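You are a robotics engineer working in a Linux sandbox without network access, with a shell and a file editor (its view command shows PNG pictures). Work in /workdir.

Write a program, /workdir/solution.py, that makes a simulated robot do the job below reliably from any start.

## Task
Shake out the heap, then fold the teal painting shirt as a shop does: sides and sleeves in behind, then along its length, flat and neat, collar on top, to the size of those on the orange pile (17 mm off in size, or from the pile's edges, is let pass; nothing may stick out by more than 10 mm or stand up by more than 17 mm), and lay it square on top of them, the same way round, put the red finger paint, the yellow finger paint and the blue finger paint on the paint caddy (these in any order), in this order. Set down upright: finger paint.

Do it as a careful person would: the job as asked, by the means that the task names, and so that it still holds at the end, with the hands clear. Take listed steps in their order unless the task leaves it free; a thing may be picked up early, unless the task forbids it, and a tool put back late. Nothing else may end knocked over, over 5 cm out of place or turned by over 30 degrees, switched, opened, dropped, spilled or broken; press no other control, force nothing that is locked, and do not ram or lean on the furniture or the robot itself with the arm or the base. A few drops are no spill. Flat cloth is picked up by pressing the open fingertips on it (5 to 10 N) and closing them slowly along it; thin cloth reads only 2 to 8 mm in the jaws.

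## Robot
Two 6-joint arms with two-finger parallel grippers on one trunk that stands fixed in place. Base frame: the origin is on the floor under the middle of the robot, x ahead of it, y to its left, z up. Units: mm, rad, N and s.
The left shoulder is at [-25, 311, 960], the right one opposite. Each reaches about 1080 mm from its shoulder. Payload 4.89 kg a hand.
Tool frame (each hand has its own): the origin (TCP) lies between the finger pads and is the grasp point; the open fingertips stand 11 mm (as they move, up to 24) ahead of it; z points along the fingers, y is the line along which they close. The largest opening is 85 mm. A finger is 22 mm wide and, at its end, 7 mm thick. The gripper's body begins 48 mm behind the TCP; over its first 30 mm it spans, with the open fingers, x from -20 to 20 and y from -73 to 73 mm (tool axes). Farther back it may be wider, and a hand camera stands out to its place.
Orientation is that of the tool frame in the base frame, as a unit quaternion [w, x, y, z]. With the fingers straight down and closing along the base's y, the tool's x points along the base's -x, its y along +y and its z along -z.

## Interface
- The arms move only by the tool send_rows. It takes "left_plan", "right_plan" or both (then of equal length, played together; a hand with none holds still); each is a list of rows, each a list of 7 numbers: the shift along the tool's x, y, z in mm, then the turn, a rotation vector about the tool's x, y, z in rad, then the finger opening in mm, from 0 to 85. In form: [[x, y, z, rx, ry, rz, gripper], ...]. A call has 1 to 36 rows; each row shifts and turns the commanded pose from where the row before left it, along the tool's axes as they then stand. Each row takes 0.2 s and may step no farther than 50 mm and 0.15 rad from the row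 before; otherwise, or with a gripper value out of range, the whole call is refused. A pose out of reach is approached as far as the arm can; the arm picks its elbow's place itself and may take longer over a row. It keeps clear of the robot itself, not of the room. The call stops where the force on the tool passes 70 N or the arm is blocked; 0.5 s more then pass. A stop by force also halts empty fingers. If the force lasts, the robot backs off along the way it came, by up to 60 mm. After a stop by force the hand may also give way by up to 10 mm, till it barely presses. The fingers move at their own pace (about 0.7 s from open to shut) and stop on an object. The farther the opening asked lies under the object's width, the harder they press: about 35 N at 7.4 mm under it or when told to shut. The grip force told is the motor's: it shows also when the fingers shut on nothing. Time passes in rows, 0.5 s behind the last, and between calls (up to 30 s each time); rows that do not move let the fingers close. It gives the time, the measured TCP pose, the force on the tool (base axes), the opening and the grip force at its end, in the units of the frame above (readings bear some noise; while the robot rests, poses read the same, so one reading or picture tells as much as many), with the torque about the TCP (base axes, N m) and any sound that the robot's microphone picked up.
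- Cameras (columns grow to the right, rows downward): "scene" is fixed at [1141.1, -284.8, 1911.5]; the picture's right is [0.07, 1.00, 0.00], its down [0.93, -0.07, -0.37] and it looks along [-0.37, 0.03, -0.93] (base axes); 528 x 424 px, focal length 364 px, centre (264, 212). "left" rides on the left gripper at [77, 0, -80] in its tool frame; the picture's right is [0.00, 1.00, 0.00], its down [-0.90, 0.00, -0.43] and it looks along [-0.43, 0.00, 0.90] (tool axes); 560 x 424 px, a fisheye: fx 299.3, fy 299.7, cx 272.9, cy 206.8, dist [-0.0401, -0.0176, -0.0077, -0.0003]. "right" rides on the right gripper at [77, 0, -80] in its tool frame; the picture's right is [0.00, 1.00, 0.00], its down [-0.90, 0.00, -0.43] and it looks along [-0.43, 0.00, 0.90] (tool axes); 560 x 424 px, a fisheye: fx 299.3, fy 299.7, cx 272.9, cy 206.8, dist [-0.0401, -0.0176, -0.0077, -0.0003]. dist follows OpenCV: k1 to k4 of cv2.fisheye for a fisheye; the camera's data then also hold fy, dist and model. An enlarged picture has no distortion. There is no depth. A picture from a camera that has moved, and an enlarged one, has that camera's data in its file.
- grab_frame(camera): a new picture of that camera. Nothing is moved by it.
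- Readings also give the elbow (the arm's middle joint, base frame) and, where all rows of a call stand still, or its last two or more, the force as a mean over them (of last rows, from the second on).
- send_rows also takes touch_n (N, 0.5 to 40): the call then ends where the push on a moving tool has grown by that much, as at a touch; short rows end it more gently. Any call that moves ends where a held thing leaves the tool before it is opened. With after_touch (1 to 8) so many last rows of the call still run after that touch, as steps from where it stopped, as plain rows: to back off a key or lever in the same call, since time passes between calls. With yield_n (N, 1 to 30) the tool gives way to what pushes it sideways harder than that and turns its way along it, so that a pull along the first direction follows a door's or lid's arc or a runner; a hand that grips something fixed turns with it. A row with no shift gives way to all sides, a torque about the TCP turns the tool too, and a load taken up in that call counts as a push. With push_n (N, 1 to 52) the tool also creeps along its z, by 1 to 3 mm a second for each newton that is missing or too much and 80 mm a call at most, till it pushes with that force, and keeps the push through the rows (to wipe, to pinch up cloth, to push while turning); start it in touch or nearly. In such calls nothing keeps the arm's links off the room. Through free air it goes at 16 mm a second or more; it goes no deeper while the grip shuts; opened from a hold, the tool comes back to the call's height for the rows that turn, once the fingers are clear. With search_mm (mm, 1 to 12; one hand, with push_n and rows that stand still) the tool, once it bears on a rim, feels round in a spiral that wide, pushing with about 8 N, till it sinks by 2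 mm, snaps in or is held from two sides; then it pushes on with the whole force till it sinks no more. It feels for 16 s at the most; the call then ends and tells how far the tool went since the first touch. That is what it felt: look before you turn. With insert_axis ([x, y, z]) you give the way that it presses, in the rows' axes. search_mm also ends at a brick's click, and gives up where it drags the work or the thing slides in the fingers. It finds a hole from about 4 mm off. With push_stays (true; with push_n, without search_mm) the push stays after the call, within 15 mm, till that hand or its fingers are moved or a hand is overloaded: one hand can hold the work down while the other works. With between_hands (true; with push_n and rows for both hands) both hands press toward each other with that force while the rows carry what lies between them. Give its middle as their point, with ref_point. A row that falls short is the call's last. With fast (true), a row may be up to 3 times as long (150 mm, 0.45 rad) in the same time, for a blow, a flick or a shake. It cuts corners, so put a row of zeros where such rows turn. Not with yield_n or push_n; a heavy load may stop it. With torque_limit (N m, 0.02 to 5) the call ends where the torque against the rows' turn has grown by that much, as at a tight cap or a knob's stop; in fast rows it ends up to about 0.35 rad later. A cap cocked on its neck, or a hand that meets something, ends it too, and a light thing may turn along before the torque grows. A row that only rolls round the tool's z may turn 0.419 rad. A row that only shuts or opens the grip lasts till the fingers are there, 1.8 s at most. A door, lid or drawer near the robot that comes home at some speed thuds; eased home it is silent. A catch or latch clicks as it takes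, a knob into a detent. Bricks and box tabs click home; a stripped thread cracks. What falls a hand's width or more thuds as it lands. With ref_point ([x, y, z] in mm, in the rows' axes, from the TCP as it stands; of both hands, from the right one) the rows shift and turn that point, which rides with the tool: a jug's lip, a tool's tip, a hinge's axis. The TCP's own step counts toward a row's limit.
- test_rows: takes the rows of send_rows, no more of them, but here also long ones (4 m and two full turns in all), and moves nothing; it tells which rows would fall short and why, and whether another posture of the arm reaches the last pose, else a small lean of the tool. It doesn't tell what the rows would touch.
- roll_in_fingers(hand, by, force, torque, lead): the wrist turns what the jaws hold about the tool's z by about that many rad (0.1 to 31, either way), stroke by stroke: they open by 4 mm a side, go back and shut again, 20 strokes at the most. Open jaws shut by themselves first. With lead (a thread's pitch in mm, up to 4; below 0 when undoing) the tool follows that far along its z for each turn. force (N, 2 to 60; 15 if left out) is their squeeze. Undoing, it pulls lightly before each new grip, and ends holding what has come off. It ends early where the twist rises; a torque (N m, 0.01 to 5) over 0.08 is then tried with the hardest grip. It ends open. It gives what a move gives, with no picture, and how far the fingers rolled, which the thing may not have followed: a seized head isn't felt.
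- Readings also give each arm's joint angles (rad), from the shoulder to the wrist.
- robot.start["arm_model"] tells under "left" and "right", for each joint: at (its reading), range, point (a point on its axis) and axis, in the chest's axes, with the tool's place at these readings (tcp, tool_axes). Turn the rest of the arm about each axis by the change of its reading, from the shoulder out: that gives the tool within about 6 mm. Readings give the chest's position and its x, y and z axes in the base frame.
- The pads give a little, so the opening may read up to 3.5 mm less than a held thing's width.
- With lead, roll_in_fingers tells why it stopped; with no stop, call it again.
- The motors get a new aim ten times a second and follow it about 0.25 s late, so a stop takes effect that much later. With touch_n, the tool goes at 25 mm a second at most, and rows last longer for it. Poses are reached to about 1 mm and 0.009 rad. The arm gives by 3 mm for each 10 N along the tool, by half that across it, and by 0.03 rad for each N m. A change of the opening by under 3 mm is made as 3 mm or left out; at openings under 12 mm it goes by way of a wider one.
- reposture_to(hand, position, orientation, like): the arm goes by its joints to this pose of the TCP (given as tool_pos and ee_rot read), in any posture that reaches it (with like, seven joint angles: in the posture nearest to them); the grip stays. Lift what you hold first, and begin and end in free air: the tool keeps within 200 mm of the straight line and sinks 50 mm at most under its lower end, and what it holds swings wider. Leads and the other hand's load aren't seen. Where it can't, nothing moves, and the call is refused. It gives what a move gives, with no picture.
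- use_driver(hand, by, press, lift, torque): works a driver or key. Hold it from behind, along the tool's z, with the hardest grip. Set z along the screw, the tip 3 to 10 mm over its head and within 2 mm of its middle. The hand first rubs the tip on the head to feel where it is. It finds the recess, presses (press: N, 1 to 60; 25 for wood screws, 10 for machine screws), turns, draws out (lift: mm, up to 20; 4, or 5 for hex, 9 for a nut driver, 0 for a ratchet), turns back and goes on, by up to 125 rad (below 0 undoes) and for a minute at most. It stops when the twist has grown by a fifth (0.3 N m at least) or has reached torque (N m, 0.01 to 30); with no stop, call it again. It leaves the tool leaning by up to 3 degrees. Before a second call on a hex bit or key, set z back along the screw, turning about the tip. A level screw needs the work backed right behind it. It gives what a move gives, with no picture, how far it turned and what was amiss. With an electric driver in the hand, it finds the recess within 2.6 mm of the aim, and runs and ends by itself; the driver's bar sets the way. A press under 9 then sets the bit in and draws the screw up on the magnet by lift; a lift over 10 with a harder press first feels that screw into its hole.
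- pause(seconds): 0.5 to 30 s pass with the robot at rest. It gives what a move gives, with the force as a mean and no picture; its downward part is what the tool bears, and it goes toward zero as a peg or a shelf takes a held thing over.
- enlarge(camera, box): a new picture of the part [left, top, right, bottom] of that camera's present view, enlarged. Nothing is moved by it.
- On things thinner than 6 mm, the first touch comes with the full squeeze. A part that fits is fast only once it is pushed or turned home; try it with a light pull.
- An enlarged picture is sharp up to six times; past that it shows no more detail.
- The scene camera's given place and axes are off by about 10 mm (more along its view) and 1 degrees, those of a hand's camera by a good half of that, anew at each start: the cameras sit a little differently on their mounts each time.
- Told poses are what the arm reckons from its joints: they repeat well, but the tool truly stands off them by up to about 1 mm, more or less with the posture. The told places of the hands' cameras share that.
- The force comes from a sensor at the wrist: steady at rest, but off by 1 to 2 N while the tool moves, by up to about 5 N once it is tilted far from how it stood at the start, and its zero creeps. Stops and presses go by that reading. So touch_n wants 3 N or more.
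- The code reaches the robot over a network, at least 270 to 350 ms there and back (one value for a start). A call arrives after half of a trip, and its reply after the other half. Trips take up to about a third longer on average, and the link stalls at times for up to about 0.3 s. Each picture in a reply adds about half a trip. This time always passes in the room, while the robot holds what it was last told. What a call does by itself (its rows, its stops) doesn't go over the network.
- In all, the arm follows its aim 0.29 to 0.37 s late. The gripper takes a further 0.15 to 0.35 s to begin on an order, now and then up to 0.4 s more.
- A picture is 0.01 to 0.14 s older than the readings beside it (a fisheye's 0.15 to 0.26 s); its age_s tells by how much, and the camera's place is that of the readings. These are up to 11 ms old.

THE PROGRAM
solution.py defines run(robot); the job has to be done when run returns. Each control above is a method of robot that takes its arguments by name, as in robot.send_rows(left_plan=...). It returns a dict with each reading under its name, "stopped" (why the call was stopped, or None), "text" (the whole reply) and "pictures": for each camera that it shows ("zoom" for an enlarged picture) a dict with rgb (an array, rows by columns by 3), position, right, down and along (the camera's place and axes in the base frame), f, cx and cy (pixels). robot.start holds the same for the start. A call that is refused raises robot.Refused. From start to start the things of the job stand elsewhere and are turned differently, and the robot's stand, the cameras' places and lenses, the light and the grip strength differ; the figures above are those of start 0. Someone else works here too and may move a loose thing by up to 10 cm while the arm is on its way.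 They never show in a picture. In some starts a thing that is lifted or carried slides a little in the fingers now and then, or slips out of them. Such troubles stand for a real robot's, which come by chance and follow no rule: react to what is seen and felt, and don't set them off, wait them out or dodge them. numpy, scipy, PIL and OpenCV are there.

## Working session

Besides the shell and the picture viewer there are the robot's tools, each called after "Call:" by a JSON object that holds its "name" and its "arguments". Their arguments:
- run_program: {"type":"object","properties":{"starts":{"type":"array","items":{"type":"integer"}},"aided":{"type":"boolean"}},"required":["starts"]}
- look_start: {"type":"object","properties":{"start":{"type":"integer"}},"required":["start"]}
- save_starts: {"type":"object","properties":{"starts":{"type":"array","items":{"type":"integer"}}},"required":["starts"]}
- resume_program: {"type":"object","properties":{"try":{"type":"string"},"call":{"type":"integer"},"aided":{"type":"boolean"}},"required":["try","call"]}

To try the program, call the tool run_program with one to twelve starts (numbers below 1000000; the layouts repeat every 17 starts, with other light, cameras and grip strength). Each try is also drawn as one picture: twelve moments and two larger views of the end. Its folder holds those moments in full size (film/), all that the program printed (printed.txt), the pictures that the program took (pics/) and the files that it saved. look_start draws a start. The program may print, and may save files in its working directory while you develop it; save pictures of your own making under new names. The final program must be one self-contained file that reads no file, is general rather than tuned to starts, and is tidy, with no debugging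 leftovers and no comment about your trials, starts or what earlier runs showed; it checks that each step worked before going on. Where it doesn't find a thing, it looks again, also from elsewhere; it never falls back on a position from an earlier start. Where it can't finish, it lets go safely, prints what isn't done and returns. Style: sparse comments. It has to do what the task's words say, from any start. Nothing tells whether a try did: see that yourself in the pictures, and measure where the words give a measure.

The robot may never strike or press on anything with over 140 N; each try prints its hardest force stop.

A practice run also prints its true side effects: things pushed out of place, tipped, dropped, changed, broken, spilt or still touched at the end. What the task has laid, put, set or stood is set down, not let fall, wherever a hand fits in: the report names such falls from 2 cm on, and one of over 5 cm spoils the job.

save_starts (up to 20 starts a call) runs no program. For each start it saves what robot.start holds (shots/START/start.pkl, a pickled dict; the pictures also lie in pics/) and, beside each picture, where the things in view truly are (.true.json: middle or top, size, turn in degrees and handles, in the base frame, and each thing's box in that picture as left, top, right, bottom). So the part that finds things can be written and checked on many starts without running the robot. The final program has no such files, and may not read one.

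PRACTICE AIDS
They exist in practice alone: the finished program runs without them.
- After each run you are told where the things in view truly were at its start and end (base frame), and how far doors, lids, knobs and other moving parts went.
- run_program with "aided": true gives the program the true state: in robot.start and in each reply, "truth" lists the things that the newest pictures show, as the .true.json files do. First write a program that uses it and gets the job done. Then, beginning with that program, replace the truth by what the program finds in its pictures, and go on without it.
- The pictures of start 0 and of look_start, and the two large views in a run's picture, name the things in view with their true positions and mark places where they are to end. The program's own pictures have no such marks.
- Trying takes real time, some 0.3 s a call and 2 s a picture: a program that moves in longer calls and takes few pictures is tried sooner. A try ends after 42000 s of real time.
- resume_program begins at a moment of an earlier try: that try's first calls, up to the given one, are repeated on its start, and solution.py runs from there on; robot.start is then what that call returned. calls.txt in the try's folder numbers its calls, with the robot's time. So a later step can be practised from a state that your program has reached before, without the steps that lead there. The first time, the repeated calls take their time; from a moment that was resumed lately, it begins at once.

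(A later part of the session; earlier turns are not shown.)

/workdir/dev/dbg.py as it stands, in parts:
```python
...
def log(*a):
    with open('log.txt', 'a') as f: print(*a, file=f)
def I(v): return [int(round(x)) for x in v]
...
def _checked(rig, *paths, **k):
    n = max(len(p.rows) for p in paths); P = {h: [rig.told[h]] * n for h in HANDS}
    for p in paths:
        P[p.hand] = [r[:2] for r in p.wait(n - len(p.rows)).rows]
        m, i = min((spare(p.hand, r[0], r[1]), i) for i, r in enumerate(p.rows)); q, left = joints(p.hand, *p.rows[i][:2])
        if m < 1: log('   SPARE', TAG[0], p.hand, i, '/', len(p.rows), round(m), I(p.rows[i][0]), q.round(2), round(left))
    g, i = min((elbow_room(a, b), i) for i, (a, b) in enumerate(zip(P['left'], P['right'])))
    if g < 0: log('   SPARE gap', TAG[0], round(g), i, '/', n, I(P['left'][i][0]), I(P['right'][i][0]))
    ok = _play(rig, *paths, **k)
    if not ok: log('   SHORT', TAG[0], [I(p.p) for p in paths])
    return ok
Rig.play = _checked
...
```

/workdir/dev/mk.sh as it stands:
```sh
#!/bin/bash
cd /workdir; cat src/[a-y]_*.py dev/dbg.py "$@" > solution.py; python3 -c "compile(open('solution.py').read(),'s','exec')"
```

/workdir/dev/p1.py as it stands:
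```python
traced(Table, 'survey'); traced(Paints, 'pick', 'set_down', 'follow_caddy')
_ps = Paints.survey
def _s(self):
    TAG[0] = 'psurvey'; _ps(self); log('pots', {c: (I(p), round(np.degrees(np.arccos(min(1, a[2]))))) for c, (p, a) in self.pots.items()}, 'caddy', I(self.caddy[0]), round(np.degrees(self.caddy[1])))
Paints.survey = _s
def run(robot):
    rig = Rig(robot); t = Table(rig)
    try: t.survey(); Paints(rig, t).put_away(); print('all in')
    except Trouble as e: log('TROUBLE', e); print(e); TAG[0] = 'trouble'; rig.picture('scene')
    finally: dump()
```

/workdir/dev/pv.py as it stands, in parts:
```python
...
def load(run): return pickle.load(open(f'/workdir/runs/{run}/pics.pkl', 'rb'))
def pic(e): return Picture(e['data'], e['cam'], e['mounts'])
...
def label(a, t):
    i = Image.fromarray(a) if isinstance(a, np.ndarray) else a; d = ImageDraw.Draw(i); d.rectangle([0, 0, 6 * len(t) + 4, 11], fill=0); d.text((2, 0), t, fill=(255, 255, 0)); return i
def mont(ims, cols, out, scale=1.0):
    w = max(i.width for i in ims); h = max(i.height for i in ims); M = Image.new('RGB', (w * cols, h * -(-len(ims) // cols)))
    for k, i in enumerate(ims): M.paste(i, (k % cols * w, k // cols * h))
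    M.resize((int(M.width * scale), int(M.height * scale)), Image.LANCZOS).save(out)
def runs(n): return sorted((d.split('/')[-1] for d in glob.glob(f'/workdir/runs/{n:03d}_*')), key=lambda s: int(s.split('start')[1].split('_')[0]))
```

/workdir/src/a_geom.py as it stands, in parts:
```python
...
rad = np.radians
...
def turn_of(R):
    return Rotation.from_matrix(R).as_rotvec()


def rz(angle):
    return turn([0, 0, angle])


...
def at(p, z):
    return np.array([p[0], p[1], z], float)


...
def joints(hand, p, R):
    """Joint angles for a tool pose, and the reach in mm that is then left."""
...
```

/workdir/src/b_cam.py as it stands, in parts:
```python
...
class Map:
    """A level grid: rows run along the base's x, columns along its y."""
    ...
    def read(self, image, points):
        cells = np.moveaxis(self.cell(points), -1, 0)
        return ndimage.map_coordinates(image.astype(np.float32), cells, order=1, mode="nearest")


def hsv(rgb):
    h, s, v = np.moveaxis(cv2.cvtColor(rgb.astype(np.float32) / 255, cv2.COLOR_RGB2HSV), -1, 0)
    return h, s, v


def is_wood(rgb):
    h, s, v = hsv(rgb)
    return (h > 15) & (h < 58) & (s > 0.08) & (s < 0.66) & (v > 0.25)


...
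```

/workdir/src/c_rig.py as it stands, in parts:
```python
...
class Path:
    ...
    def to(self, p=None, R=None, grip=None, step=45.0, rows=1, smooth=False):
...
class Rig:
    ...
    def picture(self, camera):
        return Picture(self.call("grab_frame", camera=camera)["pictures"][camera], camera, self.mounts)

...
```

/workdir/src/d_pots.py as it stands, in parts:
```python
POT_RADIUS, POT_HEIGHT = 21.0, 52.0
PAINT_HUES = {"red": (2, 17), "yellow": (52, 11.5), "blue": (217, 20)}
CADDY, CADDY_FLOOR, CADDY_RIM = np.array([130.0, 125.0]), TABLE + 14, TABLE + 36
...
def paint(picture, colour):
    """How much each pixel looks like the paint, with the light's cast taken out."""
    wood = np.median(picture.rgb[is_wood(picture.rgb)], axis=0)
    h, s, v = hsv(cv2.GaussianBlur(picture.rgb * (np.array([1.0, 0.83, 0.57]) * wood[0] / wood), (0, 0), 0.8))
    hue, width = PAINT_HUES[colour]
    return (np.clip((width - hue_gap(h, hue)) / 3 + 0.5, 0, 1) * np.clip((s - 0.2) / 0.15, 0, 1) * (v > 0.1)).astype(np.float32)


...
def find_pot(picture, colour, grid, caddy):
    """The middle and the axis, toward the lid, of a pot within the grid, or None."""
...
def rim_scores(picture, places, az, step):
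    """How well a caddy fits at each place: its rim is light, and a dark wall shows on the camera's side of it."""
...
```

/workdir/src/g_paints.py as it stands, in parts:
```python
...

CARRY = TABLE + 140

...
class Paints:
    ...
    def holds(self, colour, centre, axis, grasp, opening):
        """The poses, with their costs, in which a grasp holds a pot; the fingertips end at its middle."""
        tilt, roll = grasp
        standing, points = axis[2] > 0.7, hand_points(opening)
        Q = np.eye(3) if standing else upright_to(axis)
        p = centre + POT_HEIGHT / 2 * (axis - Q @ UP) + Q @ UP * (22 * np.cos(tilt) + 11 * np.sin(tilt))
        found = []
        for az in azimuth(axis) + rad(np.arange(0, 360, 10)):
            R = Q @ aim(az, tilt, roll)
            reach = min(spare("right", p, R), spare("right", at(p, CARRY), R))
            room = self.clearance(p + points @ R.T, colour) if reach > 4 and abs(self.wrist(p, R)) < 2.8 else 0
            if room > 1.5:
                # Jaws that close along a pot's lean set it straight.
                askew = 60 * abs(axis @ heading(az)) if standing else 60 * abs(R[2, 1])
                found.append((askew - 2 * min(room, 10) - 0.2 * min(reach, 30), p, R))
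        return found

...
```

Call:
{"name": "run_program", "arguments": {"starts": [136,137,139,141,142,143,144,147,148,149,150,152], "aided": true}}

```text
start 136: the program ran to its end; ended at 132 s after 61 calls; force stops 0; side effects: none; picture: runs/024_start136/film.png
truly, at the start (base frame, mm): teal painting shirt middle [737.0, 237.0, 772.0], its own corners (two of the hem, then the upper outer ends) [[652.0, 223.0, 742.0], [729.0, 241.0, 741.0], [783.0, 137.0, 741.0], [681.0, 311.0, 741.0]], the middle of its top edge [826.0, 207.0, 742.0], 21% lying open; finger paint middle [767.0, -667.0, 772.0], turned -73.0 degrees; paint caddy middle [957.0, -681.0, 761.0], turned 20.0 degrees; finger paint middle [787.0, -749.0, 772.0], turned -73.0 degrees; finger paint middle [666.0, -760.0, 769.0], turned -111.0 degrees
truly, at the end (base frame, mm): teal painting shirt middle [737.0, 237.0, 772.0], its own corners (two of the hem, then the upper outer ends) [[652.0, 223.0, 742.0], [729.0, 241.0, 741.0], [783.0, 137.0, 741.0], [681.0, 311.0, 741.0]], the middle of its top edge [826.0, 207.0, 742.0], 21% lying open; finger paint middle [945.0, -716.0, 777.0], turned -70.0 degrees; paint caddy middle [957.0, -681.0, 761.0], turned 20.0 degrees; finger paint middle [978.0, -647.0, 777.0], turned -48.0 degrees; finger paint middle [1001.0, -693.0, 777.0], turned -95.0 degrees; paint board middle [817.0, -695.0, 743.0], turned -73.0 degrees; folded painting shirt middle [891.0, -37.0, 771.0], turned -90.0 degrees
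all in

start 137: the program ran to its end; ended at 226 s after 85 calls; force stops 0; side effects: none; picture: runs/024_start137/film.png
truly, at the start (base frame, mm): teal painting shirt middle [866.0, 495.0, 772.0], its own corners (two of the hem, then the upper outer ends) [[781.0, 479.0, 742.0], [858.0, 499.0, 741.0], [914.0, 396.0, 741.0], [809.0, 568.0, 741.0]], the middle of its top edge [956.0, 467.0, 742.0], 20% lying open; finger paint middle [833.0, -443.0, 772.0], turned -97.0 degrees; paint caddy middle [1002.0, -512.0, 761.0], turned -17.0 degrees; finger paint middle [825.0, -535.0, 772.0], turned -80.0 degrees; finger paint middle [757.0, -474.0, 772.0], turned -97.0 degrees; paint board middle [868.0, -489.0, 743.0], turned -97.0 degrees
truly, at the end (base frame, mm): teal painting shirt middle [866.0, 495.0, 772.0], its own corners (two of the hem, then the upper outer ends) [[781.0, 479.0, 742.0], [858.0, 499.0, 741.0], [914.0, 396.0, 741.0], [809.0, 568.0, 741.0]], the middle of its top edge [956.0, 467.0, 742.0], 20% lying open; finger paint middle [988.0, -479.0, 777.0], turned -101.0 degrees; paint caddy middle [1002.0, -512.0, 761.0], turned -17.0 degrees; finger paint middle [1038.0, -495.0, 777.0], turned -96.0 degrees; finger paint middle [1025.0, -546.0, 777.0], turned -103.0 degrees; paint board middle [868.0, -489.0, 743.0], turned -97.0 degrees; folded painting shirt middle [926.0, 199.0, 771.0], turned -89.0 degrees; folded painting shirt middle [937.0, 191.0, 750.0], turned -92.0 degrees
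all in

start 139: the program ran to its end; ended at 149 s after 70 calls; force stops 0; side effects: none; picture: runs/024_start139/film.png
truly, at the start (base frame, mm): teal painting shirt middle [861.0, 192.0, 772.0], its own corners (two of the hem, then the upper outer ends) [[777.0, 173.0, 742.0], [853.0, 195.0, 741.0], [914.0, 95.0, 741.0], [801.0, 263.0, 741.0]], the middle of its top edge [952.0, 168.0, 742.0], 20% lying open; finger paint middle [779.0, -731.0, 772.0], turned -67.0 degrees; paint caddy middle [933.0, -715.0, 761.0], turned 94.0 degrees; finger paint middle [807.0, -811.0, 772.0], turned -67.0 degrees; finger paint middle [726.0, -816.0, 772.0], turned 31.0 degrees; folded painting shirt middle [901.0, -95.0, 771.0], turned -97.0 degrees; folded painting shirt middle [910.0, -111.0, 750.0], turned -100.0 degrees
truly, at the end (base frame, mm): teal painting shirt middle [861.0, 192.0, 772.0], its own corners (two of the hem, then the upper outer ends) [[777.0, 173.0, 742.0], [853.0, 195.0, 741.0], [914.0, 95.0, 741.0], [801.0, 263.0, 741.0]], the middle of its top edge [952.0, 168.0, 742.0], 20% lying open; finger paint middle [907.0, -746.0, 777.0], turned -68.0 degrees; paint caddy middle [933.0, -715.0, 761.0], turned 94.0 degrees; finger paint middle [957.0, -682.0, 777.0], turned -35.0 degrees; finger paint middle [961.0, -741.0, 777.0], turned 44.0 degrees; paint board middle [833.0, -754.0, 743.0], turned -67.0 degrees; folded painting shirt middle [901.0, -95.0, 771.0], turned -97.0 degrees; folded painting shirt middle [910.0, -111.0, 750.0], turned -100.0 degrees
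all in

start 141: the program ran to its end; ended at 32 s after 18 calls; force stops 0; side effects: none; picture: runs/024_start141/film.png
truly, at the start (base frame, mm): teal painting shirt middle [789.0, 138.0, 772.0], its own corners (two of the hem, then the upper outer ends) [[702.0, 131.0, 742.0], [781.0, 143.0, 741.0], [828.0, 35.0, 741.0], [738.0, 217.0, 741.0]], the middle of its top edge [876.0, 103.0, 742.0], 21% lying open; finger paint middle [776.0, -796.0, 772.0], turned -80.0 degrees; paint caddy middle [929.0, -868.0, 761.0], turned -69.0 degrees; finger paint middle [773.0, -866.0, 772.0], turned -163.0 degrees; finger paint middle [595.0, -793.0, 759.0], turned 88.0 degrees
truly, at the end (base frame, mm): teal painting shirt middle [789.0, 138.0, 772.0], its own corners (two of the hem, then the upper outer ends) [[702.0, 131.0, 742.0], [781.0, 143.0, 741.0], [828.0, 35.0, 741.0], [738.0, 217.0, 741.0]], the middle of its top edge [876.0, 103.0, 742.0], 21% lying open; finger paint middle [776.0, -796.0, 772.0], turned -80.0 degrees; paint caddy middle [929.0, -868.0, 761.0], turned -69.0 degrees; finger paint middle [773.0, -866.0, 772.0], turned -163.0 degrees; finger paint middle [595.0, -793.0, 759.0], turned 88.0 degrees; paint board middle [796.0, -838.0, 743.0], turned -97.0 degrees; folded painting shirt middle [837.0, -130.0, 771.0], turned -61.0 degrees; folded painting shirt middle [849.0, -136.0, 750.0], turned -64.0 degrees
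an arm was stopped

start 142: the program ran to its end; ended at 130 s after 61 calls; force stops 0; side effects: none; picture: runs/024_start142/film.png
truly, at the start (base frame, mm): teal painting shirt middle [748.0, 143.0, 772.0], its own corners (two of the hem, then the upper outer ends) [[663.0, 130.0, 742.0], [740.0, 147.0, 741.0], [793.0, 42.0, 741.0], [694.0, 218.0, 741.0]], the middle of its top edge [837.0, 112.0, 742.0], 20% lying open; finger paint middle [736.0, -816.0, 772.0], turned -80.0 degrees; paint caddy middle [917.0, -851.0, 761.0], turned 50.0 degrees; finger paint middle [746.0, -899.0, 772.0], turned -80.0 degrees; finger paint middle [643.0, -857.0, 772.0], turned -31.0 degrees
truly, at the end (base frame, mm): teal painting shirt middle [748.0, 143.0, 772.0], its own corners (two of the hem, then the upper outer ends) [[663.0, 130.0, 742.0], [740.0, 147.0, 741.0], [793.0, 42.0, 741.0], [694.0, 218.0, 741.0]], the middle of its top edge [837.0, 112.0, 742.0], 20% lying open; finger paint middle [920.0, -890.0, 777.0], turned -77.0 degrees; paint caddy middle [917.0, -851.0, 761.0], turned 50.0 degrees; finger paint middle [916.0, -811.0, 777.0], turned -114.0 degrees; finger paint middle [958.0, -845.0, 777.0], turned -15.0 degrees; paint board middle [783.0, -850.0, 743.0], turned -80.0 degrees; folded painting shirt middle [897.0, -111.0, 771.0], turned -79.0 degrees
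all in

start 143: the program ran to its end; ended at 36 s after 20 calls; force stops 0; side effects: none; picture: runs/024_start143/film.png
truly, at the start (base frame, mm): teal painting shirt middle [791.0, 491.0, 772.0], its own corners (two of the hem, then the upper outer ends) [[707.0, 469.0, 742.0], [783.0, 494.0, 741.0], [847.0, 396.0, 741.0], [728.0, 560.0, 741.0]], the middle of its top edge [883.0, 470.0, 742.0], 20% lying open; finger paint middle [820.0, -420.0, 772.0], turned 118.0 degrees; paint caddy middle [992.0, -460.0, 761.0], turned -66.0 degrees; finger paint middle [828.0, -525.0, 772.0], turned 102.0 degrees; finger paint middle [718.0, -490.0, 772.0], turned 100.0 degrees; paint board middle [861.0, -464.0, 743.0], turned -75.0 degrees
truly, at the end (base frame, mm): teal painting shirt middle [791.0, 491.0, 772.0], its own corners (two of the hem, then the upper outer ends) [[707.0, 469.0, 742.0], [783.0, 494.0, 741.0], [847.0, 396.0, 741.0], [728.0, 560.0, 741.0]], the middle of its top edge [883.0, 470.0, 742.0], 20% lying open; finger paint middle [820.0, -420.0, 772.0], turned 118.0 degrees; paint caddy middle [992.0, -460.0, 761.0], turned -66.0 degrees; finger paint middle [828.0, -525.0, 772.0], turned 102.0 degrees; finger paint middle [718.0, -490.0, 772.0], turned 100.0 degrees; paint board middle [861.0, -464.0, 743.0], turned -75.0 degrees; folded painting shirt middle [901.0, 204.0, 771.0], turned -76.0 degrees; folded painting shirt middle [915.0, 205.0, 750.0], turned -79.0 degrees
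an arm was stopped

start 144: the program ran to its end; ended at 157 s after 70 calls; force stops 0; side effects: none; picture: runs/024_start144/film.png
truly, at the start (base frame, mm): teal painting shirt middle [802.0, 238.0, 772.0], its own corners (two of the hem, then the upper outer ends) [[716.0, 232.0, 742.0], [794.0, 243.0, 741.0], [839.0, 135.0, 741.0], [753.0, 318.0, 741.0]], the middle of its top edge [888.0, 201.0, 742.0], 21% lying open; finger paint middle [736.0, -733.0, 772.0], turned -7.0 degrees; paint caddy middle [873.0, -754.0, 761.0], turned -126.0 degrees; finger paint middle [725.0, -792.0, 772.0], turned -92.0 degrees; finger paint middle [649.0, -728.0, 772.0], turned 156.0 degrees
truly, at the end (base frame, mm): teal painting shirt middle [802.0, 238.0, 772.0], its own corners (two of the hem, then the upper outer ends) [[716.0, 232.0, 742.0], [794.0, 243.0, 741.0], [839.0, 135.0, 741.0], [753.0, 318.0, 741.0]], the middle of its top edge [888.0, 201.0, 742.0], 21% lying open; finger paint middle [870.0, -714.0, 777.0], turned -1.0 degrees; paint caddy middle [873.0, -754.0, 761.0], turned -126.0 degrees; finger paint middle [879.0, -789.0, 777.0], turned -69.0 degrees; finger paint middle [916.0, -744.0, 777.0], turned 139.0 degrees; paint board middle [771.0, -752.0, 743.0], turned -92.0 degrees; folded painting shirt middle [872.0, -14.0, 771.0], turned -101.0 degrees; folded painting shirt middle [880.0, -27.0, 750.0], turned -104.0 degrees
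all in

start 147: the program ran to its end; ended at 30 s after 18 calls; force stops 0; side effects: none; picture: runs/024_start147/film.png
truly, at the start (base frame, mm): teal painting shirt middle [817.0, 239.0, 772.0], its own corners (two of the hem, then the upper outer ends) [[734.0, 215.0, 742.0], [808.0, 242.0, 741.0], [875.0, 145.0, 741.0], [752.0, 306.0, 741.0]], the middle of its top edge [909.0, 220.0, 742.0], 20% lying open; finger paint middle [752.0, -688.0, 772.0], turned -82.0 degrees; paint caddy middle [954.0, -719.0, 761.0], turned -12.0 degrees; finger paint middle [780.0, -766.0, 772.0], turned 47.0 degrees; finger paint middle [606.0, -757.0, 760.0], turned -91.0 degrees
truly, at the end (base frame, mm): teal painting shirt middle [817.0, 239.0, 772.0], its own corners (two of the hem, then the upper outer ends) [[734.0, 215.0, 742.0], [808.0, 242.0, 741.0], [875.0, 145.0, 741.0], [752.0, 306.0, 741.0]], the middle of its top edge [909.0, 220.0, 742.0], 20% lying open; finger paint middle [752.0, -688.0, 772.0], turned -82.0 degrees; paint caddy middle [954.0, -719.0, 761.0], turned -12.0 degrees; finger paint middle [780.0, -766.0, 772.0], turned 47.0 degrees; finger paint middle [606.0, -757.0, 760.0], turned -91.0 degrees; paint board middle [798.0, -724.0, 743.0], turned -82.0 degrees; folded painting shirt middle [837.0, -50.0, 771.0], turned -105.0 degrees; folded painting shirt middle [844.0, -62.0, 750.0], turned -107.0 degrees
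an arm was stopped

start 148: the program ran to its end; ended at 132 s after 61 calls; force stops 0; side effects: none; picture: runs/024_start148/film.png
truly, at the start (base frame, mm): teal painting shirt middle [799.0, 245.0, 772.0], its own corners (two of the hem, then the upper outer ends) [[714.0, 229.0, 742.0], [791.0, 249.0, 741.0], [847.0, 146.0, 741.0], [742.0, 318.0, 741.0]], the middle of its top edge [889.0, 217.0, 742.0], 21% lying open; finger paint middle [727.0, -703.0, 772.0], turned -71.0 degrees; paint caddy middle [907.0, -658.0, 761.0], turned -124.0 degrees; finger paint middle [742.0, -774.0, 772.0], turned 54.0 degrees; finger paint middle [672.0, -764.0, 772.0], turned -71.0 degrees
truly, at the end (base frame, mm): teal painting shirt middle [799.0, 245.0, 772.0], its own corners (two of the hem, then the upper outer ends) [[714.0, 229.0, 742.0], [791.0, 249.0, 741.0], [847.0, 146.0, 741.0], [742.0, 318.0, 741.0]], the middle of its top edge [889.0, 217.0, 742.0], 21% lying open; finger paint middle [920.0, -695.0, 777.0], turned -70.0 degrees; paint caddy middle [908.0, -658.0, 761.0], turned -124.0 degrees; finger paint middle [905.0, -617.0, 777.0], turned 71.0 degrees; finger paint middle [949.0, -647.0, 774.0], turned -59.0 degrees; paint board middle [778.0, -729.0, 743.0], turned -71.0 degrees; folded painting shirt middle [866.0, -46.0, 771.0], turned -85.0 degrees; folded painting shirt middle [880.0, -50.0, 750.0], turned -88.0 degrees
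all in

start 149: the program ran to its end; ended at 177 s after 76 calls; force stops 0; side effects: none; picture: runs/024_start149/film.png
truly, at the start (base frame, mm): teal painting shirt middle [854.0, 490.0, 772.0], its own corners (two of the hem, then the upper outer ends) [[768.0, 479.0, 742.0], [846.0, 494.0, 741.0], [897.0, 388.0, 741.0], [801.0, 566.0, 741.0]], the middle of its top edge [942.0, 457.0, 742.0], 20% lying open; finger paint middle [808.0, -417.0, 772.0], turned -67.0 degrees; paint caddy middle [1007.0, -501.0, 759.0], turned 119.0 degrees; finger paint middle [836.0, -497.0, 772.0], turned -67.0 degrees; finger paint middle [758.0, -482.0, 772.0], turned -67.0 degrees; folded painting shirt middle [883.0, 233.0, 771.0], turned -85.0 degrees
truly, at the end (base frame, mm): teal painting shirt middle [854.0, 490.0, 772.0], its own corners (two of the hem, then the upper outer ends) [[768.0, 479.0, 742.0], [846.0, 494.0, 741.0], [897.0, 388.0, 741.0], [801.0, 566.0, 741.0]], the middle of its top edge [942.0, 457.0, 742.0], 20% lying open; finger paint middle [1000.0, -541.0, 773.0], turned -72.0 degrees; paint caddy middle [1007.0, -501.0, 759.0], turned 119.0 degrees; finger paint middle [971.0, -493.0, 776.0], turned -62.0 degrees; finger paint middle [1045.0, -516.0, 773.0], turned -157.0 degrees; paint board middle [861.0, -441.0, 743.0], turned -67.0 degrees; folded painting shirt middle [883.0, 233.0, 771.0], turned -85.0 degrees; folded painting shirt middle [897.0, 229.0, 750.0], turned -87.0 degrees
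all in

start 150: the program ran to its end; ended at 151 s after 70 calls; force stops 0; side effects: none; picture: runs/024_start150/film.png
truly, at the start (base frame, mm): teal painting shirt middle [787.0, 341.0, 772.0], its own corners (two of the hem, then the upper outer ends) [[703.0, 322.0, 742.0], [779.0, 344.0, 741.0], [839.0, 243.0, 741.0], [728.0, 412.0, 741.0]], the middle of its top edge [878.0, 316.0, 742.0], 21% lying open; finger paint middle [757.0, -604.0, 772.0], turned 29.0 degrees; paint caddy middle [925.0, -622.0, 761.0], turned -106.0 degrees; finger paint middle [756.0, -699.0, 772.0], turned -81.0 degrees; finger paint middle [683.0, -666.0, 772.0], turned -81.0 degrees; paint board middle [794.0, -650.0, 743.0], turned -81.0 degrees; folded painting shirt middle [886.0, 71.0, 771.0], turned -104.0 degrees; folded painting shirt middle [893.0, 60.0, 750.0], turned -107.0 degrees
truly, at the end (base frame, mm): teal painting shirt middle [787.0, 341.0, 772.0], its own corners (two of the hem, then the upper outer ends) [[703.0, 322.0, 742.0], [779.0, 344.0, 741.0], [839.0, 243.0, 741.0], [728.0, 412.0, 741.0]], the middle of its top edge [878.0, 316.0, 742.0], 21% lying open; finger paint middle [894.0, -645.0, 777.0], turned 33.0 degrees; paint caddy middle [925.0, -622.0, 761.0], turned -106.0 degrees; finger paint middle [961.0, -602.0, 777.0], turned -131.0 degrees; finger paint middle [944.0, -657.0, 777.0], turned -74.0 degrees; paint board middle [794.0, -650.0, 743.0], turned -81.0 degrees; folded painting shirt middle [886.0, 71.0, 771.0], turned -104.0 degrees
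all in

start 152: the program ran to its end; ended at 129 s after 61 calls; force stops 0; side effects: none; picture: runs/024_start152/film.png
truly, at the start (base frame, mm): teal painting shirt middle [788.0, 496.0, 772.0], its own corners (two of the hem, then the upper outer ends) [[703.0, 483.0, 742.0], [780.0, 500.0, 741.0], [833.0, 395.0, 741.0], [733.0, 571.0, 741.0]], the middle of its top edge [877.0, 465.0, 742.0], 20% lying open; finger paint middle [869.0, -434.0, 772.0], turned -81.0 degrees; paint caddy middle [958.0, -512.0, 761.0], turned -107.0 degrees; finger paint middle [826.0, -516.0, 772.0], turned -107.0 degrees; finger paint middle [751.0, -435.0, 772.0], turned -127.0 degrees; paint board middle [881.0, -489.0, 743.0], turned -107.0 degrees
truly, at the end (base frame, mm): teal painting shirt middle [788.0, 496.0, 772.0], its own corners (two of the hem, then the upper outer ends) [[703.0, 483.0, 742.0], [780.0, 500.0, 741.0], [833.0, 395.0, 741.0], [733.0, 571.0, 741.0]], the middle of its top edge [877.0, 465.0, 742.0], 20% lying open; finger paint middle [941.0, -476.0, 777.0], turned -78.0 degrees; paint caddy middle [958.0, -512.0, 761.0], turned -107.0 degrees; finger paint middle [992.0, -490.0, 777.0], turned -106.0 degrees; finger paint middle [976.0, -547.0, 777.0], turned -130.0 degrees; paint board middle [881.0, -489.0, 743.0], turned -107.0 degrees; folded painting shirt middle [945.0, 218.0, 771.0], turned -106.0 degrees
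all in
```

```bash
cd /workdir && for s in 141 143 147; do echo "## $s"; tail -n 9 runs/024_start$s/log.txt | cut -c1-200; done; echo; grep -v '^==' runs/024_start137/log.txt | sed -n '5,70p' | cut -c1-150; for s in 139 144 149 150; do grep -h pots runs/024_start$s/log.txt | head -2 | cut -c1-150; done
```

```text
## 141
7 send r3 t=10.0 |l[698,8,1121]F[0,0,0]o85.3|r[778,-483,1084]F[1,0,-1]o85.3
10 send r3 t=14.7 |l[685,48,1014]F[0,0,1]o85.3|r[745,-493,977]F[1,0,0]o85.3
13 send r4 t=21.6 |l[490,-136,959]F[0,1,0]o85.3|r[521,-746,960]F[1,0,0]o85.3
15 send r1 t=23.2 |l[491,-130,960]F[1,0,0]o85.3|r[521,-740,960]F[1,0,0]o85.3
pots {'red': ([778, -795, 775], 9), 'yellow': ([775, -865, 775], 9), 'blue': ([596, -795, 761], 90)} caddy [930, -869, 776] 111
== pick
17 send r5 t=31.2 |r[556,-775,910]F[1,-2,2]o65.9
   SHORT pick [[574, -794, 880]]
TROUBLE an arm was stopped
## 143
10 send r3 t=13.5 |l[722,348,1014]F[0,0,0]o85.3|r[773,-173,977]F[0,0,-1]o85.3
13 send r3 t=19.1 |l[540,218,959]F[0,1,0]o85.3|r[571,-392,960]F[1,0,0]o85.3
15 send r1 t=20.7 |l[541,223,960]F[0,0,0]o85.3|r[572,-387,960]F[1,-1,0]o85.3
pots {'red': ([822, -418, 775], 8), 'yellow': ([830, -528, 772], 1), 'blue': ([720, -491, 772], 1)} caddy [994, -460, 776] 114
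== pick
17 send r6 t=30.0 |r[721,-490,880]F[0,-1,-1]o66.4
19 send r4 t=35.8 |r[727,-481,880]F[2,-1,3]o66.4
   SHORT pick [[728, -479, 880]]
TROUBLE an arm was stopped
## 147
7 send r3 t=9.7 |l[661,102,1121]F[0,0,0]o85.2|r[740,-382,1083]F[0,0,0]o85.2
10 send r3 t=14.3 |l[643,141,1013]F[0,0,0]o85.2|r[709,-396,977]F[-1,0,0]o85.2
13 send r3 t=20.1 |l[490,-28,960]F[0,0,0]o85.2|r[521,-638,960]F[0,0,0]o85.2
15 send r1 t=21.8 |l[490,-40,960]F[0,0,0]o85.2|r[520,-650,961]F[0,0,0]o85.2
pots {'red': ([753, -687, 772], 1), 'yellow': ([781, -765, 772], 0), 'blue': ([609, -755, 761], 90)} caddy [955, -717, 776] 169
== pick
17 send r5 t=29.5 |r[565,-722,908]F[-3,1,1]o66.4
   SHORT pick [[585, -756, 880]]
TROUBLE an arm was stopped

13 send r4 t=21.5 |l[542,215,959]F[0,0,0]o85.2|r[573,-394,960]F[0,-1,0]o85.2
15 send r1 t=23.6 |l[542,228,959]F[0,0,0]o85.2|r[573,-382,960]F[0,0,0]o85.2
pots {'red': ([835, -441, 774], 4), 'yellow': ([829, -535, 772], 0), 'blue': ([759, -472, 772], 0)} caddy [1005, -511, 776] 163
17 send r6 t=32.4 |r[759,-471,880]F[0,0,0]o66.5
19 send r2 t=36.4 |r[757,-473,842]F[-1,0,0]o66.5
20 send r2 t=39.2 |r[758,-473,797]F[0,0,0]o66.5
21 send r3 t=41.6 |r[758,-473,797]F[0,0,0]o41.7
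22 send r2 t=43.4 stopped in row 4 (right hand): the held thing left the tool; the comma|r[758,-473,880]F[0,0,0]o36.4
   SHORT pick [[757, -473, 880]]
23 send r2 t=46.7 |l[542,228,960]F[0,0,0]o85.2|r[573,-382,961]F[0,0,0]o36.4
pots {'red': ([835, -441, 773], 2), 'yellow': ([829, -535, 772], 0), 'blue': ([763, -467, 772], 0)} caddy [1005, -511, 776] 163
25 send r5 t=54.5 |r[763,-467,880]F[0,0,-1]o66.5
27 send r2 t=58.5 |r[762,-468,842]F[0,-1,0]o66.5
28 send r2 t=61.4 |r[762,-469,797]F[0,0,0]o66.5
29 send r2 t=63.2 |r[762,-469,797]F[0,0,0]o41.7
30 send r2 t=65.2 |r[762,-469,880]F[0,0,-1]o41.1
  -> pick 0.5 3.1
31 send r4 t=68.7 |r[1025,-546,880]F[0,0,-1]o41.1
34 send r3 t=72.2 |r[1024,-545,873]F[0,-1,-1]o41.1
35 send r5 t=76.3 stopped in row 8 (right hand): the force on the tool changed by as muc|r[1025,-546,805]F[0,0,1]o41.1
   SHORT set_down [[1024, -545, 797]]
36 send r2 t=78.1 |r[1024,-546,805]F[0,0,0]o52.0
37 send r1 t=80.0 |r[1023,-545,880]F[0,0,-1]o52.0
38 send r2 t=83.3 |l[542,228,960]F[0,0,0]o85.2|r[572,-385,960]F[0,-1,0]o52.0
40 send r7 t=94.1 |r[832,-334,987]F[-1,0,0]o85.2
pots {'red': ([835, -441, 773], 3), 'yellow': ([829, -535, 772], 0), 'blue': ([1021, -536, 781], 2)} caddy [1006, -512, 776] 163
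42 send r3 t=99.1 |r[828,-537,880]F[0,0,1]o66.0
44 send r2 t=102.8 |r[826,-536,842]F[0,0,1]o66.0
45 send r2 t=105.7 |r[827,-536,797]F[0,0,0]o66.0
46 send r3 t=108.3 |r[827,-536,797]F[0,0,0]o41.7
47 send r2 t=110.1 stopped in row 4 (right hand): the held thing left the tool; the comma|r[827,-536,880]F[0,0,0]o36.4
   SHORT pick [[827, -535, 880]]
48 send r5 t=117.2 |l[542,228,960]F[0,0,0]o85.2|r[572,-382,960]F[0,0,0]o36.4
50 send r8 t=127.9 |r[834,-333,986]F[0,0,-1]o85.2
pots {'red': ([835, -441, 773], 4), 'yellow': ([825, -522, 772], 1), 'blue': ([1021, -537, 780], 1)} caddy [1006, -512, 776] 163
52 send r3 t=132.9 |r[824,-522,880]F[-1,0,0]o66.5
54 send r2 t=136.5 |r[824,-522,843]F[0,0,1]o66.5
55 send r2 t=139.4 |r[824,-521,798]F[0,0,1]o66.5
56 send r3 t=142.0 |r[824,-521,799]F[0,0,4]o41.1
57 send r3 t=143.9 |r[824,-522,880]F[0,0,0]o41.1
  -> pick 0.7 3.1
58 send r4 t=147.0 |r[1040,-495,880]F[-1,0,0]o41.1
61 send r3 t=150.5 |r[1041,-495,872]F[0,1,0]o41.1
62 send r5 t=154.7 stopped in row 8 (right hand): the force on the tool changed by as muc|r[1042,-495,803]F[0,0,3]o41.1
   SHORT set_down [[1041, -494, 796]]
63 send r2 t=156.4 |r[1041,-495,803]F[0,0,1]o52.0
64 send r1 t=158.3 |r[1041,-494,880]F[0,0,1]o52.0
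65 send r6 t=165.6 |l[542,228,960]F[0,0,0]o85.2|r[572,-382,960]F[0,0,0]o52.0
67 send r8 t=176.9 |r[833,-333,986]F[0,0,0]o85.2
pots {'red': ([835, -441, 773], 4), 'yellow': ([1045, -493, 780], 1), 'blue': ([1024, -536, 780], 0)} caddy [1009, -512, 776] 164
69 send r3 t=181.9 |r[835,-442,880]F[0,0,0]o66.0
71 send r2 t=185.7 |r[834,-443,842]F[0,0,0]o66.0
72 send r2 t=188.6 |r[834,-442,797]F[0,1,0]o66.0
73 send r3 t=191.2 |r[834,-442,797]F[0,1,3]o41.7
74 send r2 t=193.0 |r[833,-442,879]F[0,0,-1]o41.7
  -> pick 0.3 3.1
75 send r3 t=195.7 |r[987,-478,880]F[0,0,-1]o41.7
78 send r3 t=199.2 |r[988,-479,873]F[0,0,0]o41.7
79 send r5 t=203.5 stopped in row 8 (right hand): the force on the tool changed by as muc|r[988,-479,802]F[0,0,1]o41.7
   SHORT set_down [[988, -479, 796]]
80 send r2 t=205.2 |r[988,-479,802]F[0,0,0]o52.0
81 send r1 t=207.0 |r[988,-479,879]F[0,0,0]o52.0
82 send r6 t=214.8 |l[542,228,960]F[0,0,0]o85.2|r[572,-384,959]F[0,0,0]o52.0
84 send r7 t=225.6 |r[832,-334,986]F[0,0,0]o85.2
pots {'red': ([990, -477, 780], 0), 'yellow': ([1039, -493, 781], 2), 'blue': ([1023, -537, 780], 1)} caddy [1006, -512, 776] 163
pots {'red': ([778, -730, 773], 2), 'yellow': ([805, -808, 774], 5), 'blue': ([726, -812, 772], 1)} caddy [931, -715, 776] 94
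pots {'red': ([779, -730, 772], 1), 'yellow': ([806, -809, 772], 1), 'blue': ([960, -739, 780], 0)} caddy [931, -715, 776] 94
pots {'red': ([737, -731, 772], 0), 'yellow': ([725, -788, 774], 6), 'blue': ([652, -725, 774], 5)} caddy [875, -751, 776] 54
pots {'red': ([737, -731, 772], 0), 'yellow': ([727, -790, 772], 0), 'blue': ([916, -739, 781], 2)} caddy [875, -751, 776] 54
pots {'red': ([808, -418, 774], 5), 'yellow': ([838, -500, 773], 1), 'blue': ([758, -484, 772], 1)} caddy [1009, -503, 776] 119
pots {'red': ([808, -418, 774], 5), 'yellow': ([838, -500, 772], 0), 'blue': ([790, -477, 772], 0)} caddy [1009, -503, 776] 119
pots {'red': ([758, -607, 772], 0), 'yellow': ([756, -702, 772], 1), 'blue': ([683, -667, 773], 3)} caddy [926, -623, 776] 73
pots {'red': ([758, -607, 772], 0), 'yellow': ([755, -702, 773], 4), 'blue': ([945, -658, 781], 1)} caddy [926, -623, 776] 73
```

```bash
cd /workdir && ls runs/024_start141; sed -n 17,18p runs/024_start141/calls.txt | cut -c1-300; sed -n 19,20p runs/024_start143/calls.txt | cut -c1-300; grep -c "left the tool" runs/024_*/log.txt | tr '\n' ' '; for s in 139 144 150 149; do echo "## $s"; grep -v '^==' runs/024_start$s/log.txt | sed -n '8,200p' | grep -E "stopped|pots|\|r\[[0-9]+,-[0-9]+,98[0-9]" | cut -c1-170 | sed 's/ (right hand): the force on the tool changed by as muc//'; done; cat > /tmp/a.py <<'E'
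exec(open('/workdir/dev/pv.py').read())
for r in runs(24):
    for e in load(r):
        if e['tag']=='psurvey' and e['zoom'] :
            p=pic(e); T=e['truth']; cad=[t for t in T if 'caddy' in t['name']]
            if not cad: print(r,e['n'],'no caddy truth'); continue
            c=at(cad[0]['centre'],776); az=rad(cad[0]['yaw']); g=Map([0,0],81,0,1.0)
            sc=rim_scores(p,c+g.points@rz(az).T,az,1.0)[75:-75,75:-75].max()
            f=[find_pot(p,k,Map(c-[120,0,0],300,785,3.0),(c,az)) is not None for k in PAINT_HUES]
            print(r[-3:],e['n'],round(sc,2),''.join('+-'[not x] for x in f),end=' | ')
    print()
E
python3 /tmp/a.py
```

```text
calls.txt
film
film.png
log.txt
pics
pics.pkl
printed.txt
solution.py
17 31.2 s send_rows
18 31.5 s grab_frame
19 35.8 s send_rows
20 36.1 s grab_frame
runs/024_start136/log.txt:0 runs/024_start137/log.txt:2 runs/024_start139/log.txt:0 runs/024_start141/log.txt:0 runs/024_start142/log.txt:0 runs/024_start143/log.txt:0 runs/024_start144/log.txt:0 runs/024_start147/log.txt:0 runs/024_start148/log.txt:0 runs/024_start149/log.txt:0 runs/024_start150/log.txt:0 runs/024_start152/log.txt:0 ## 139
27 send r5 t=53.3 stopped in row 8|r[961,-743,802]F[0,-1,1]o41.5
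pots {'red': ([779, -730, 772], 1), 'yellow': ([806, -809, 772], 1), 'blue': ([960, -739, 780], 0)} caddy [931, -715, 776] 94
pots {'red': ([835, -766, 772], 0), 'yellow': ([805, -809, 773], 3), 'blue': ([959, -739, 780], 1)} caddy [931, -715, 776] 94
51 send r4 t=108.2 stopped in row 8|r[957,-683,802]F[0,0,1]o41.5
pots {'red': ([835, -766, 772], 0), 'yellow': ([955, -682, 780], 0), 'blue': ([960, -739, 780], 1)} caddy [931, -715, 776] 94
66 send r5 t=141.5 stopped in row 8|r[906,-747,801]F[0,0,2]o41.5
pots {'red': ([905, -744, 780], 1), 'yellow': ([955, -682, 780], 1), 'blue': ([959, -739, 780], 0)} caddy [931, -715, 776] 94
## 144
27 send r4 t=53.7 stopped in row 8|r[916,-745,801]F[0,0,0]o41.8
pots {'red': ([737, -731, 772], 0), 'yellow': ([727, -790, 772], 0), 'blue': ([916, -739, 781], 2)} caddy [875, -751, 776] 54
pots {'red': ([737, -730, 772], 0), 'yellow': ([678, -761, 773], 3), 'blue': ([916, -739, 780], 1)} caddy [875, -751, 776] 54
51 send r5 t=113.0 stopped in row 8|r[880,-790,801]F[0,0,0]o41.0
pots {'red': ([737, -730, 773], 2), 'yellow': ([881, -786, 780], 1), 'blue': ([916, -740, 781], 2)} caddy [875, -751, 776] 54
66 send r5 t=148.9 stopped in row 8|r[870,-714,799]F[0,1,2]o41.8
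pots {'red': ([872, -709, 780], 0), 'yellow': ([881, -786, 781], 1), 'blue': ([916, -741, 782], 6)} caddy [875, -751, 776] 55
## 150
27 send r5 t=52.2 stopped in row 8|r[943,-657,801]F[1,0,2]o41.5
pots {'red': ([758, -607, 772], 0), 'yellow': ([755, -702, 773], 4), 'blue': ([945, -658, 781], 1)} caddy [926, -623, 776] 73
42 send r5 t=87.8 stopped in row 8|r[962,-602,800]F[0,0,1]o41.5
pots {'red': ([758, -607, 772], 0), 'yellow': ([963, -604, 780], 1), 'blue': ([946, -658, 780], 1)} caddy [927, -623, 776] 73
pots {'red': ([683, -639, 772], 0), 'yellow': ([963, -605, 780], 0), 'blue': ([946, -658, 780], 1)} caddy [927, -623, 776] 73
66 send r5 t=143.6 stopped in row 8|r[893,-644,799]F[0,0,2]o41.2
pots {'red': ([894, -645, 781], 2), 'yellow': ([963, -604, 780], 0), 'blue': ([945, -658, 780], 0)} caddy [927, -624, 776] 74
## 149
pots {'red': ([808, -418, 774], 5), 'yellow': ([838, -500, 772], 0), 'blue': ([790, -477, 772], 0)} caddy [1009, -503, 776] 119
36 send r4 t=73.1 stopped in row 8|r[1045,-516,799]F[-1,0,0]o41.6
41 send r7 t=90.2 |r[827,-302,987]F[-1,1,0]o85.2
pots {'red': ([808, -418, 774], 7), 'yellow': ([838, -500, 772], 1), 'blue': ([1038, -505, 781], 2)} caddy [1009, -504, 776] 118
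53 send r5 t=114.7 stopped in row 8|r[999,-542,800]F[0,0,0]o41.6
58 send r7 t=135.4 |r[827,-301,987]F[-1,0,0]o85.2
pots {'red': ([1000, -542, 781], 2), 'yellow': ([838, -500, 772], 0), 'blue': ([1037, -505, 781], 4)} caddy [1009, -504, 776] 119
70 send r5 t=158.7 stopped in row 8|r[972,-494,800]F[0,0,1]o41.6
75 send r7 t=176.6 |r[827,-300,985]F[-1,0,0]o85.2
pots {'red': ([999, -542, 780], 0), 'yellow': ([972, -497, 780], 1), 'blue': ([1038, -505, 780], 0)} caddy [1009, -504, 776] 118
136 16 1.27 +++ | 136 31 1.09 +++ | 136 46 1.2 +++ | 136 61 1.19 +++ | 
137 16 1.35 +++ | 137 24 1.35 +++ | 137 39 1.34 ++- | 137 49 1.34 ++- | 137 66 1.24 ++- | 137 83 1.29 ++- | 
139 16 1.23 +++ | 139 31 1.23 +++ | 139 40 1.23 +++ | 139 55 1.23 +++ | 139 70 1.22 +++ | 
141 16 1.2 +++ | 
142 16 1.3 +++ | 142 31 1.31 +++ | 142 46 1.32 +++ | 142 61 1.31 +++ | 
143 16 1.21 +++ | 
144 16 1.34 +++ | 144 31 1.34 +++ | 144 40 1.34 +++ | 144 55 1.34 +++ | 144 70 1.32 +++ | 
147 16 1.31 +++ | 
148 16 1.2 +++ | 148 31 1.2 +++ | 148 46 1.2 +++ | 148 61 1.19 +++ | 
149 16 1.23 +++ | 149 25 1.23 +++ | 149 40 1.22 ++- | 149 57 1.2 ++- | 149 74 1.21 ++- | 
150 16 1.31 +++ | 150 31 1.31 +++ | 150 46 1.31 +++ | 150 55 1.31 +++ | 150 70 1.26 +++ | 
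152 16 1.31 +++ | 152 31 1.32 +++ | 152 46 1.33 +++ | 152 61 1.33 +++ | 
```

```bash
cd /workdir && grep -v '^==' runs/024_start139/log.txt | awk '$1>=30 && $1<=42' | cut -c1-150;  grep -v '^==' runs/024_start150/log.txt | awk '$1>=46 && $1<=56' | cut -c1-150; cat > /tmp/a.py <<'E'
exec(open('/workdir/dev/pv.py').read())
ims=[]
for r,ns in (('024_start137',(39,)),('024_start149',(40,)),('024_start139',(33,)),('024_start136',(18,25))):
    for e in load(r):
        if e['n'] in ns:
            print(r,e['n'],e['tag'],[ (t['name'][:6],t['centre']) for t in e['truth'] if 'finger' in t['name']]); ims.append(label(e['data']['rgb'],r+str(e['n'])))
mont(ims,3,'pics/st.png',0.9)
E
python3 /tmp/a.py
```

```text
30 send r2 t=59.5 |l[540,-78,960]F[1,0,0]o85.2|r[571,-689,960]F[1,0,1]o52.5
32 send r5 t=67.0 |r[779,-730,880]F[0,0,-1]o66.5
34 send r2 t=70.4 |r[779,-732,842]F[0,0,0]o66.5
35 send r2 t=73.2 |r[779,-732,797]F[0,0,-1]o66.5
36 send r1 t=75.0 |r[779,-732,797]F[0,0,-1]o37.2
37 send r1 t=76.8 |r[779,-732,797]F[0,0,-1]o66.5
38 send r1 t=78.6 |r[778,-732,880]F[1,0,-1]o66.0
39 send r2 t=80.9 |l[540,-78,960]F[0,0,0]o85.2|r[571,-688,961]F[1,0,0]o66.5
41 send r5 t=88.3 |r[806,-809,880]F[0,0,-1]o66.5
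47 send r5 t=102.5 |r[757,-607,879]F[0,-1,0]o66.5
49 send r2 t=106.1 |r[757,-604,839]F[0,0,1]o66.5
50 send r2 t=108.9 |r[757,-605,794]F[-1,0,0]o66.5
51 send r1 t=110.5 |r[757,-605,794]F[-1,0,0]o37.2
52 send r1 t=112.1 |r[757,-605,794]F[0,0,0]o66.5
53 send r1 t=113.8 |r[757,-605,880]F[0,0,0]o66.5
54 send r2 t=116.0 |l[491,80,960]F[0,0,0]o85.2|r[521,-529,958]F[0,-1,0]o66.5
56 send r5 t=123.2 |r[682,-638,879]F[0,0,0]o66.5
024_start137 39 psurvey [('finger', [833.0, -443.0, 772.0]), ('finger', [825.0, -535.0, 772.0]), ('finger', [1023.0, -546.0, 777.0])]
024_start149 40 psurvey [('finger', [808.0, -417.0, 772.0]), ('finger', [836.0, -497.0, 772.0]), ('finger', [1045.0, -516.0, 773.0])]
024_start139 33 pick [('finger', [779.0, -731.0, 772.0]), ('finger', [807.0, -811.0, 772.0]), ('finger', [961.0, -741.0, 777.0])]
024_start136 18 pick [('finger', [767.0, -667.0, 772.0]), ('finger', [787.0, -749.0, 772.0]), ('finger', [666.0, -760.0, 769.0])]
024_start136 25 follow_caddy [('finger', [767.0, -667.0, 772.0]), ('finger', [787.0, -749.0, 772.0]), ('finger', [998.0, -692.0, 851.0])]
```

View /workdir/pics/st.png

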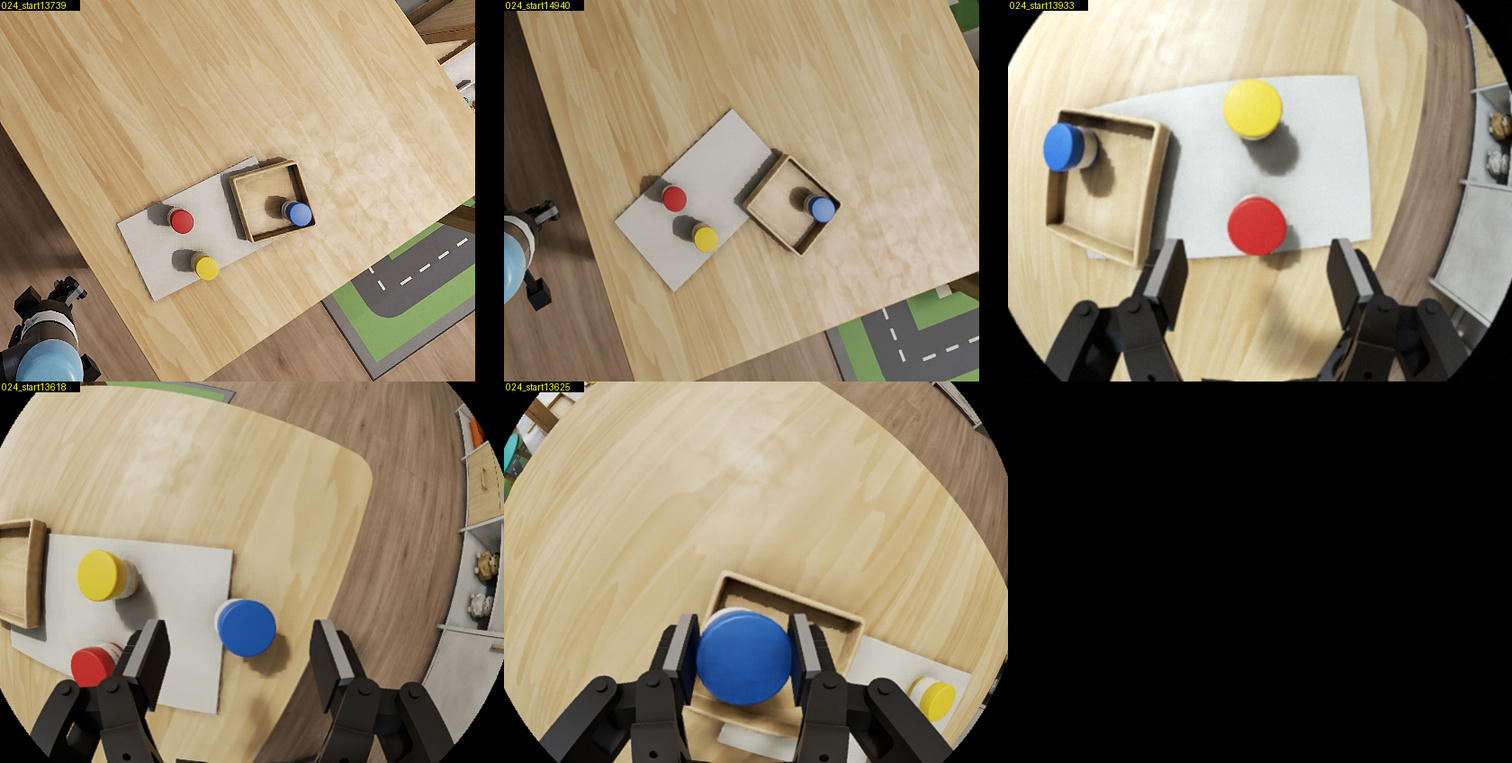

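```bash
cd /workdir && python3 - <<'E'
def sub(f,a,b):
    s=open(f).read(); assert s.count(a)==1,(f,a,s.count(a)); open(f,'w').write(s.replace(a,b))
sub('src/d_pots.py','''    """How much each pixel looks like the paint, with the light's cast taken out."""
    wood = np.median(picture.rgb[is_wood(picture.rgb)], axis=0)
    h, s, v = hsv(cv2.GaussianBlur(picture.rgb * (np.array([1.0, 0.83, 0.57]) * wood[0] / wood), (0, 0), 0.8))
''','''    """How much each pixel looks like the paint; yellow is judged against the wood, which it is close to."""
    wood = np.median(picture.rgb[is_wood(picture.rgb)], axis=0)
    gains = np.array([1.0, 0.83, 0.57]) * wood[0] / wood if colour == "yellow" else 1.0
    h, s, v = hsv(cv2.GaussianBlur(picture.rgb * gains, (0, 0), 0.8))
''')
sub('src/d_pots.py','"red": (2, 17)','"red": (358, 18)')
sub('src/d_pots.py','"blue": (217, 20)','"blue": (222, 20)')
sub('src/d_pots.py','TABLE + 14','TABLE + 11')
sub('src/g_paints.py','(22 * np.cos(tilt) + 11 * np.sin(tilt))','(1 + 22 * np.cos(tilt) + 11 * np.sin(tilt))')
sub('dev/dbg.py',"""    if not ok: log('   SHORT', TAG[0], [I(p.p) for p in paths])
""","""    if not ok and not rig.reading['stopped']:
        log('   SHORT', TAG[0], [I(p.p) for p in paths])
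        for p in paths:
            a, A = rig.told[p.hand]; log('     q', rig.reading[p.hand + '_joint angles'], 'want', joints(p.hand, p.p, p.R)[0].round(2), 'left', turn_of(A.T @ p.R).round(2))
            try: log('     ', rig.robot.test_rows(**{p.hand + '_plan': [[float(v) for v in (*(A.T @ (p.p - a)), *turn_of(A.T @ p.R), p.grip)]]})['text'][:400].replace('\\n', ' '))
            except Exception as e: log('     ', str(e)[:100])
""")
E
python3 /tmp/a.py >/dev/null; cat > /tmp/b.py <<'E'
exec(open('/workdir/dev/pv.py').read())
for r in runs(24):
    for e in load(r):
        if e['tag']=='psurvey' and e['zoom'] :
            p=pic(e); T=e['truth']; cad=[t for t in T if 'caddy' in t['name']]
            c=at(cad[0]['centre'],776); az=rad(cad[0]['yaw'])
            f=[find_pot(p,k,Map(c-[120,0,0],300,785,3.0),(c,az)) for k in PAINT_HUES]
            print(' '.join('-' if x is None else '%.0f'%min(np.linalg.norm(x[0]-t['centre']) for t in T if 'finger' in t['name']) for x in f),end=' | ')
E
python3 /tmp/b.py; dev/mk.sh dev/p1.py
```

```text
1 2 2 | 1 1 6 | 3 2 2 | 2 2 2 | 2 4 2 | 2 3 3 | 2 4 2 | 3 3 2 | 2 5 3 | 3 2 2 | 1 5 3 | 1 5 1 | 2 2 2 | 2 2 1 | 3 2 1 | 4 4 3 | 3 2 3 | 3 2 3 | 4 4 3 | 3 3 2 | 2 3 2 | 2 5 5 | 2 5 4 | 3 3 4 | 3 3 2 | 4 3 2 | 2 2 3 | 2 3 3 | 3 4 5 | 4 3 6 | 4 7 5 | 2 4 3 | 2 3 3 | 2 4 5 | 5 3 4 | 5 6 5 | 2 3 2 | 2 3 4 | 2 4 3 | 2 4 3 | 2 4 3 | 3 3 3 | 3 2 1 | 4 1 1 | 3 1 1 | 
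```

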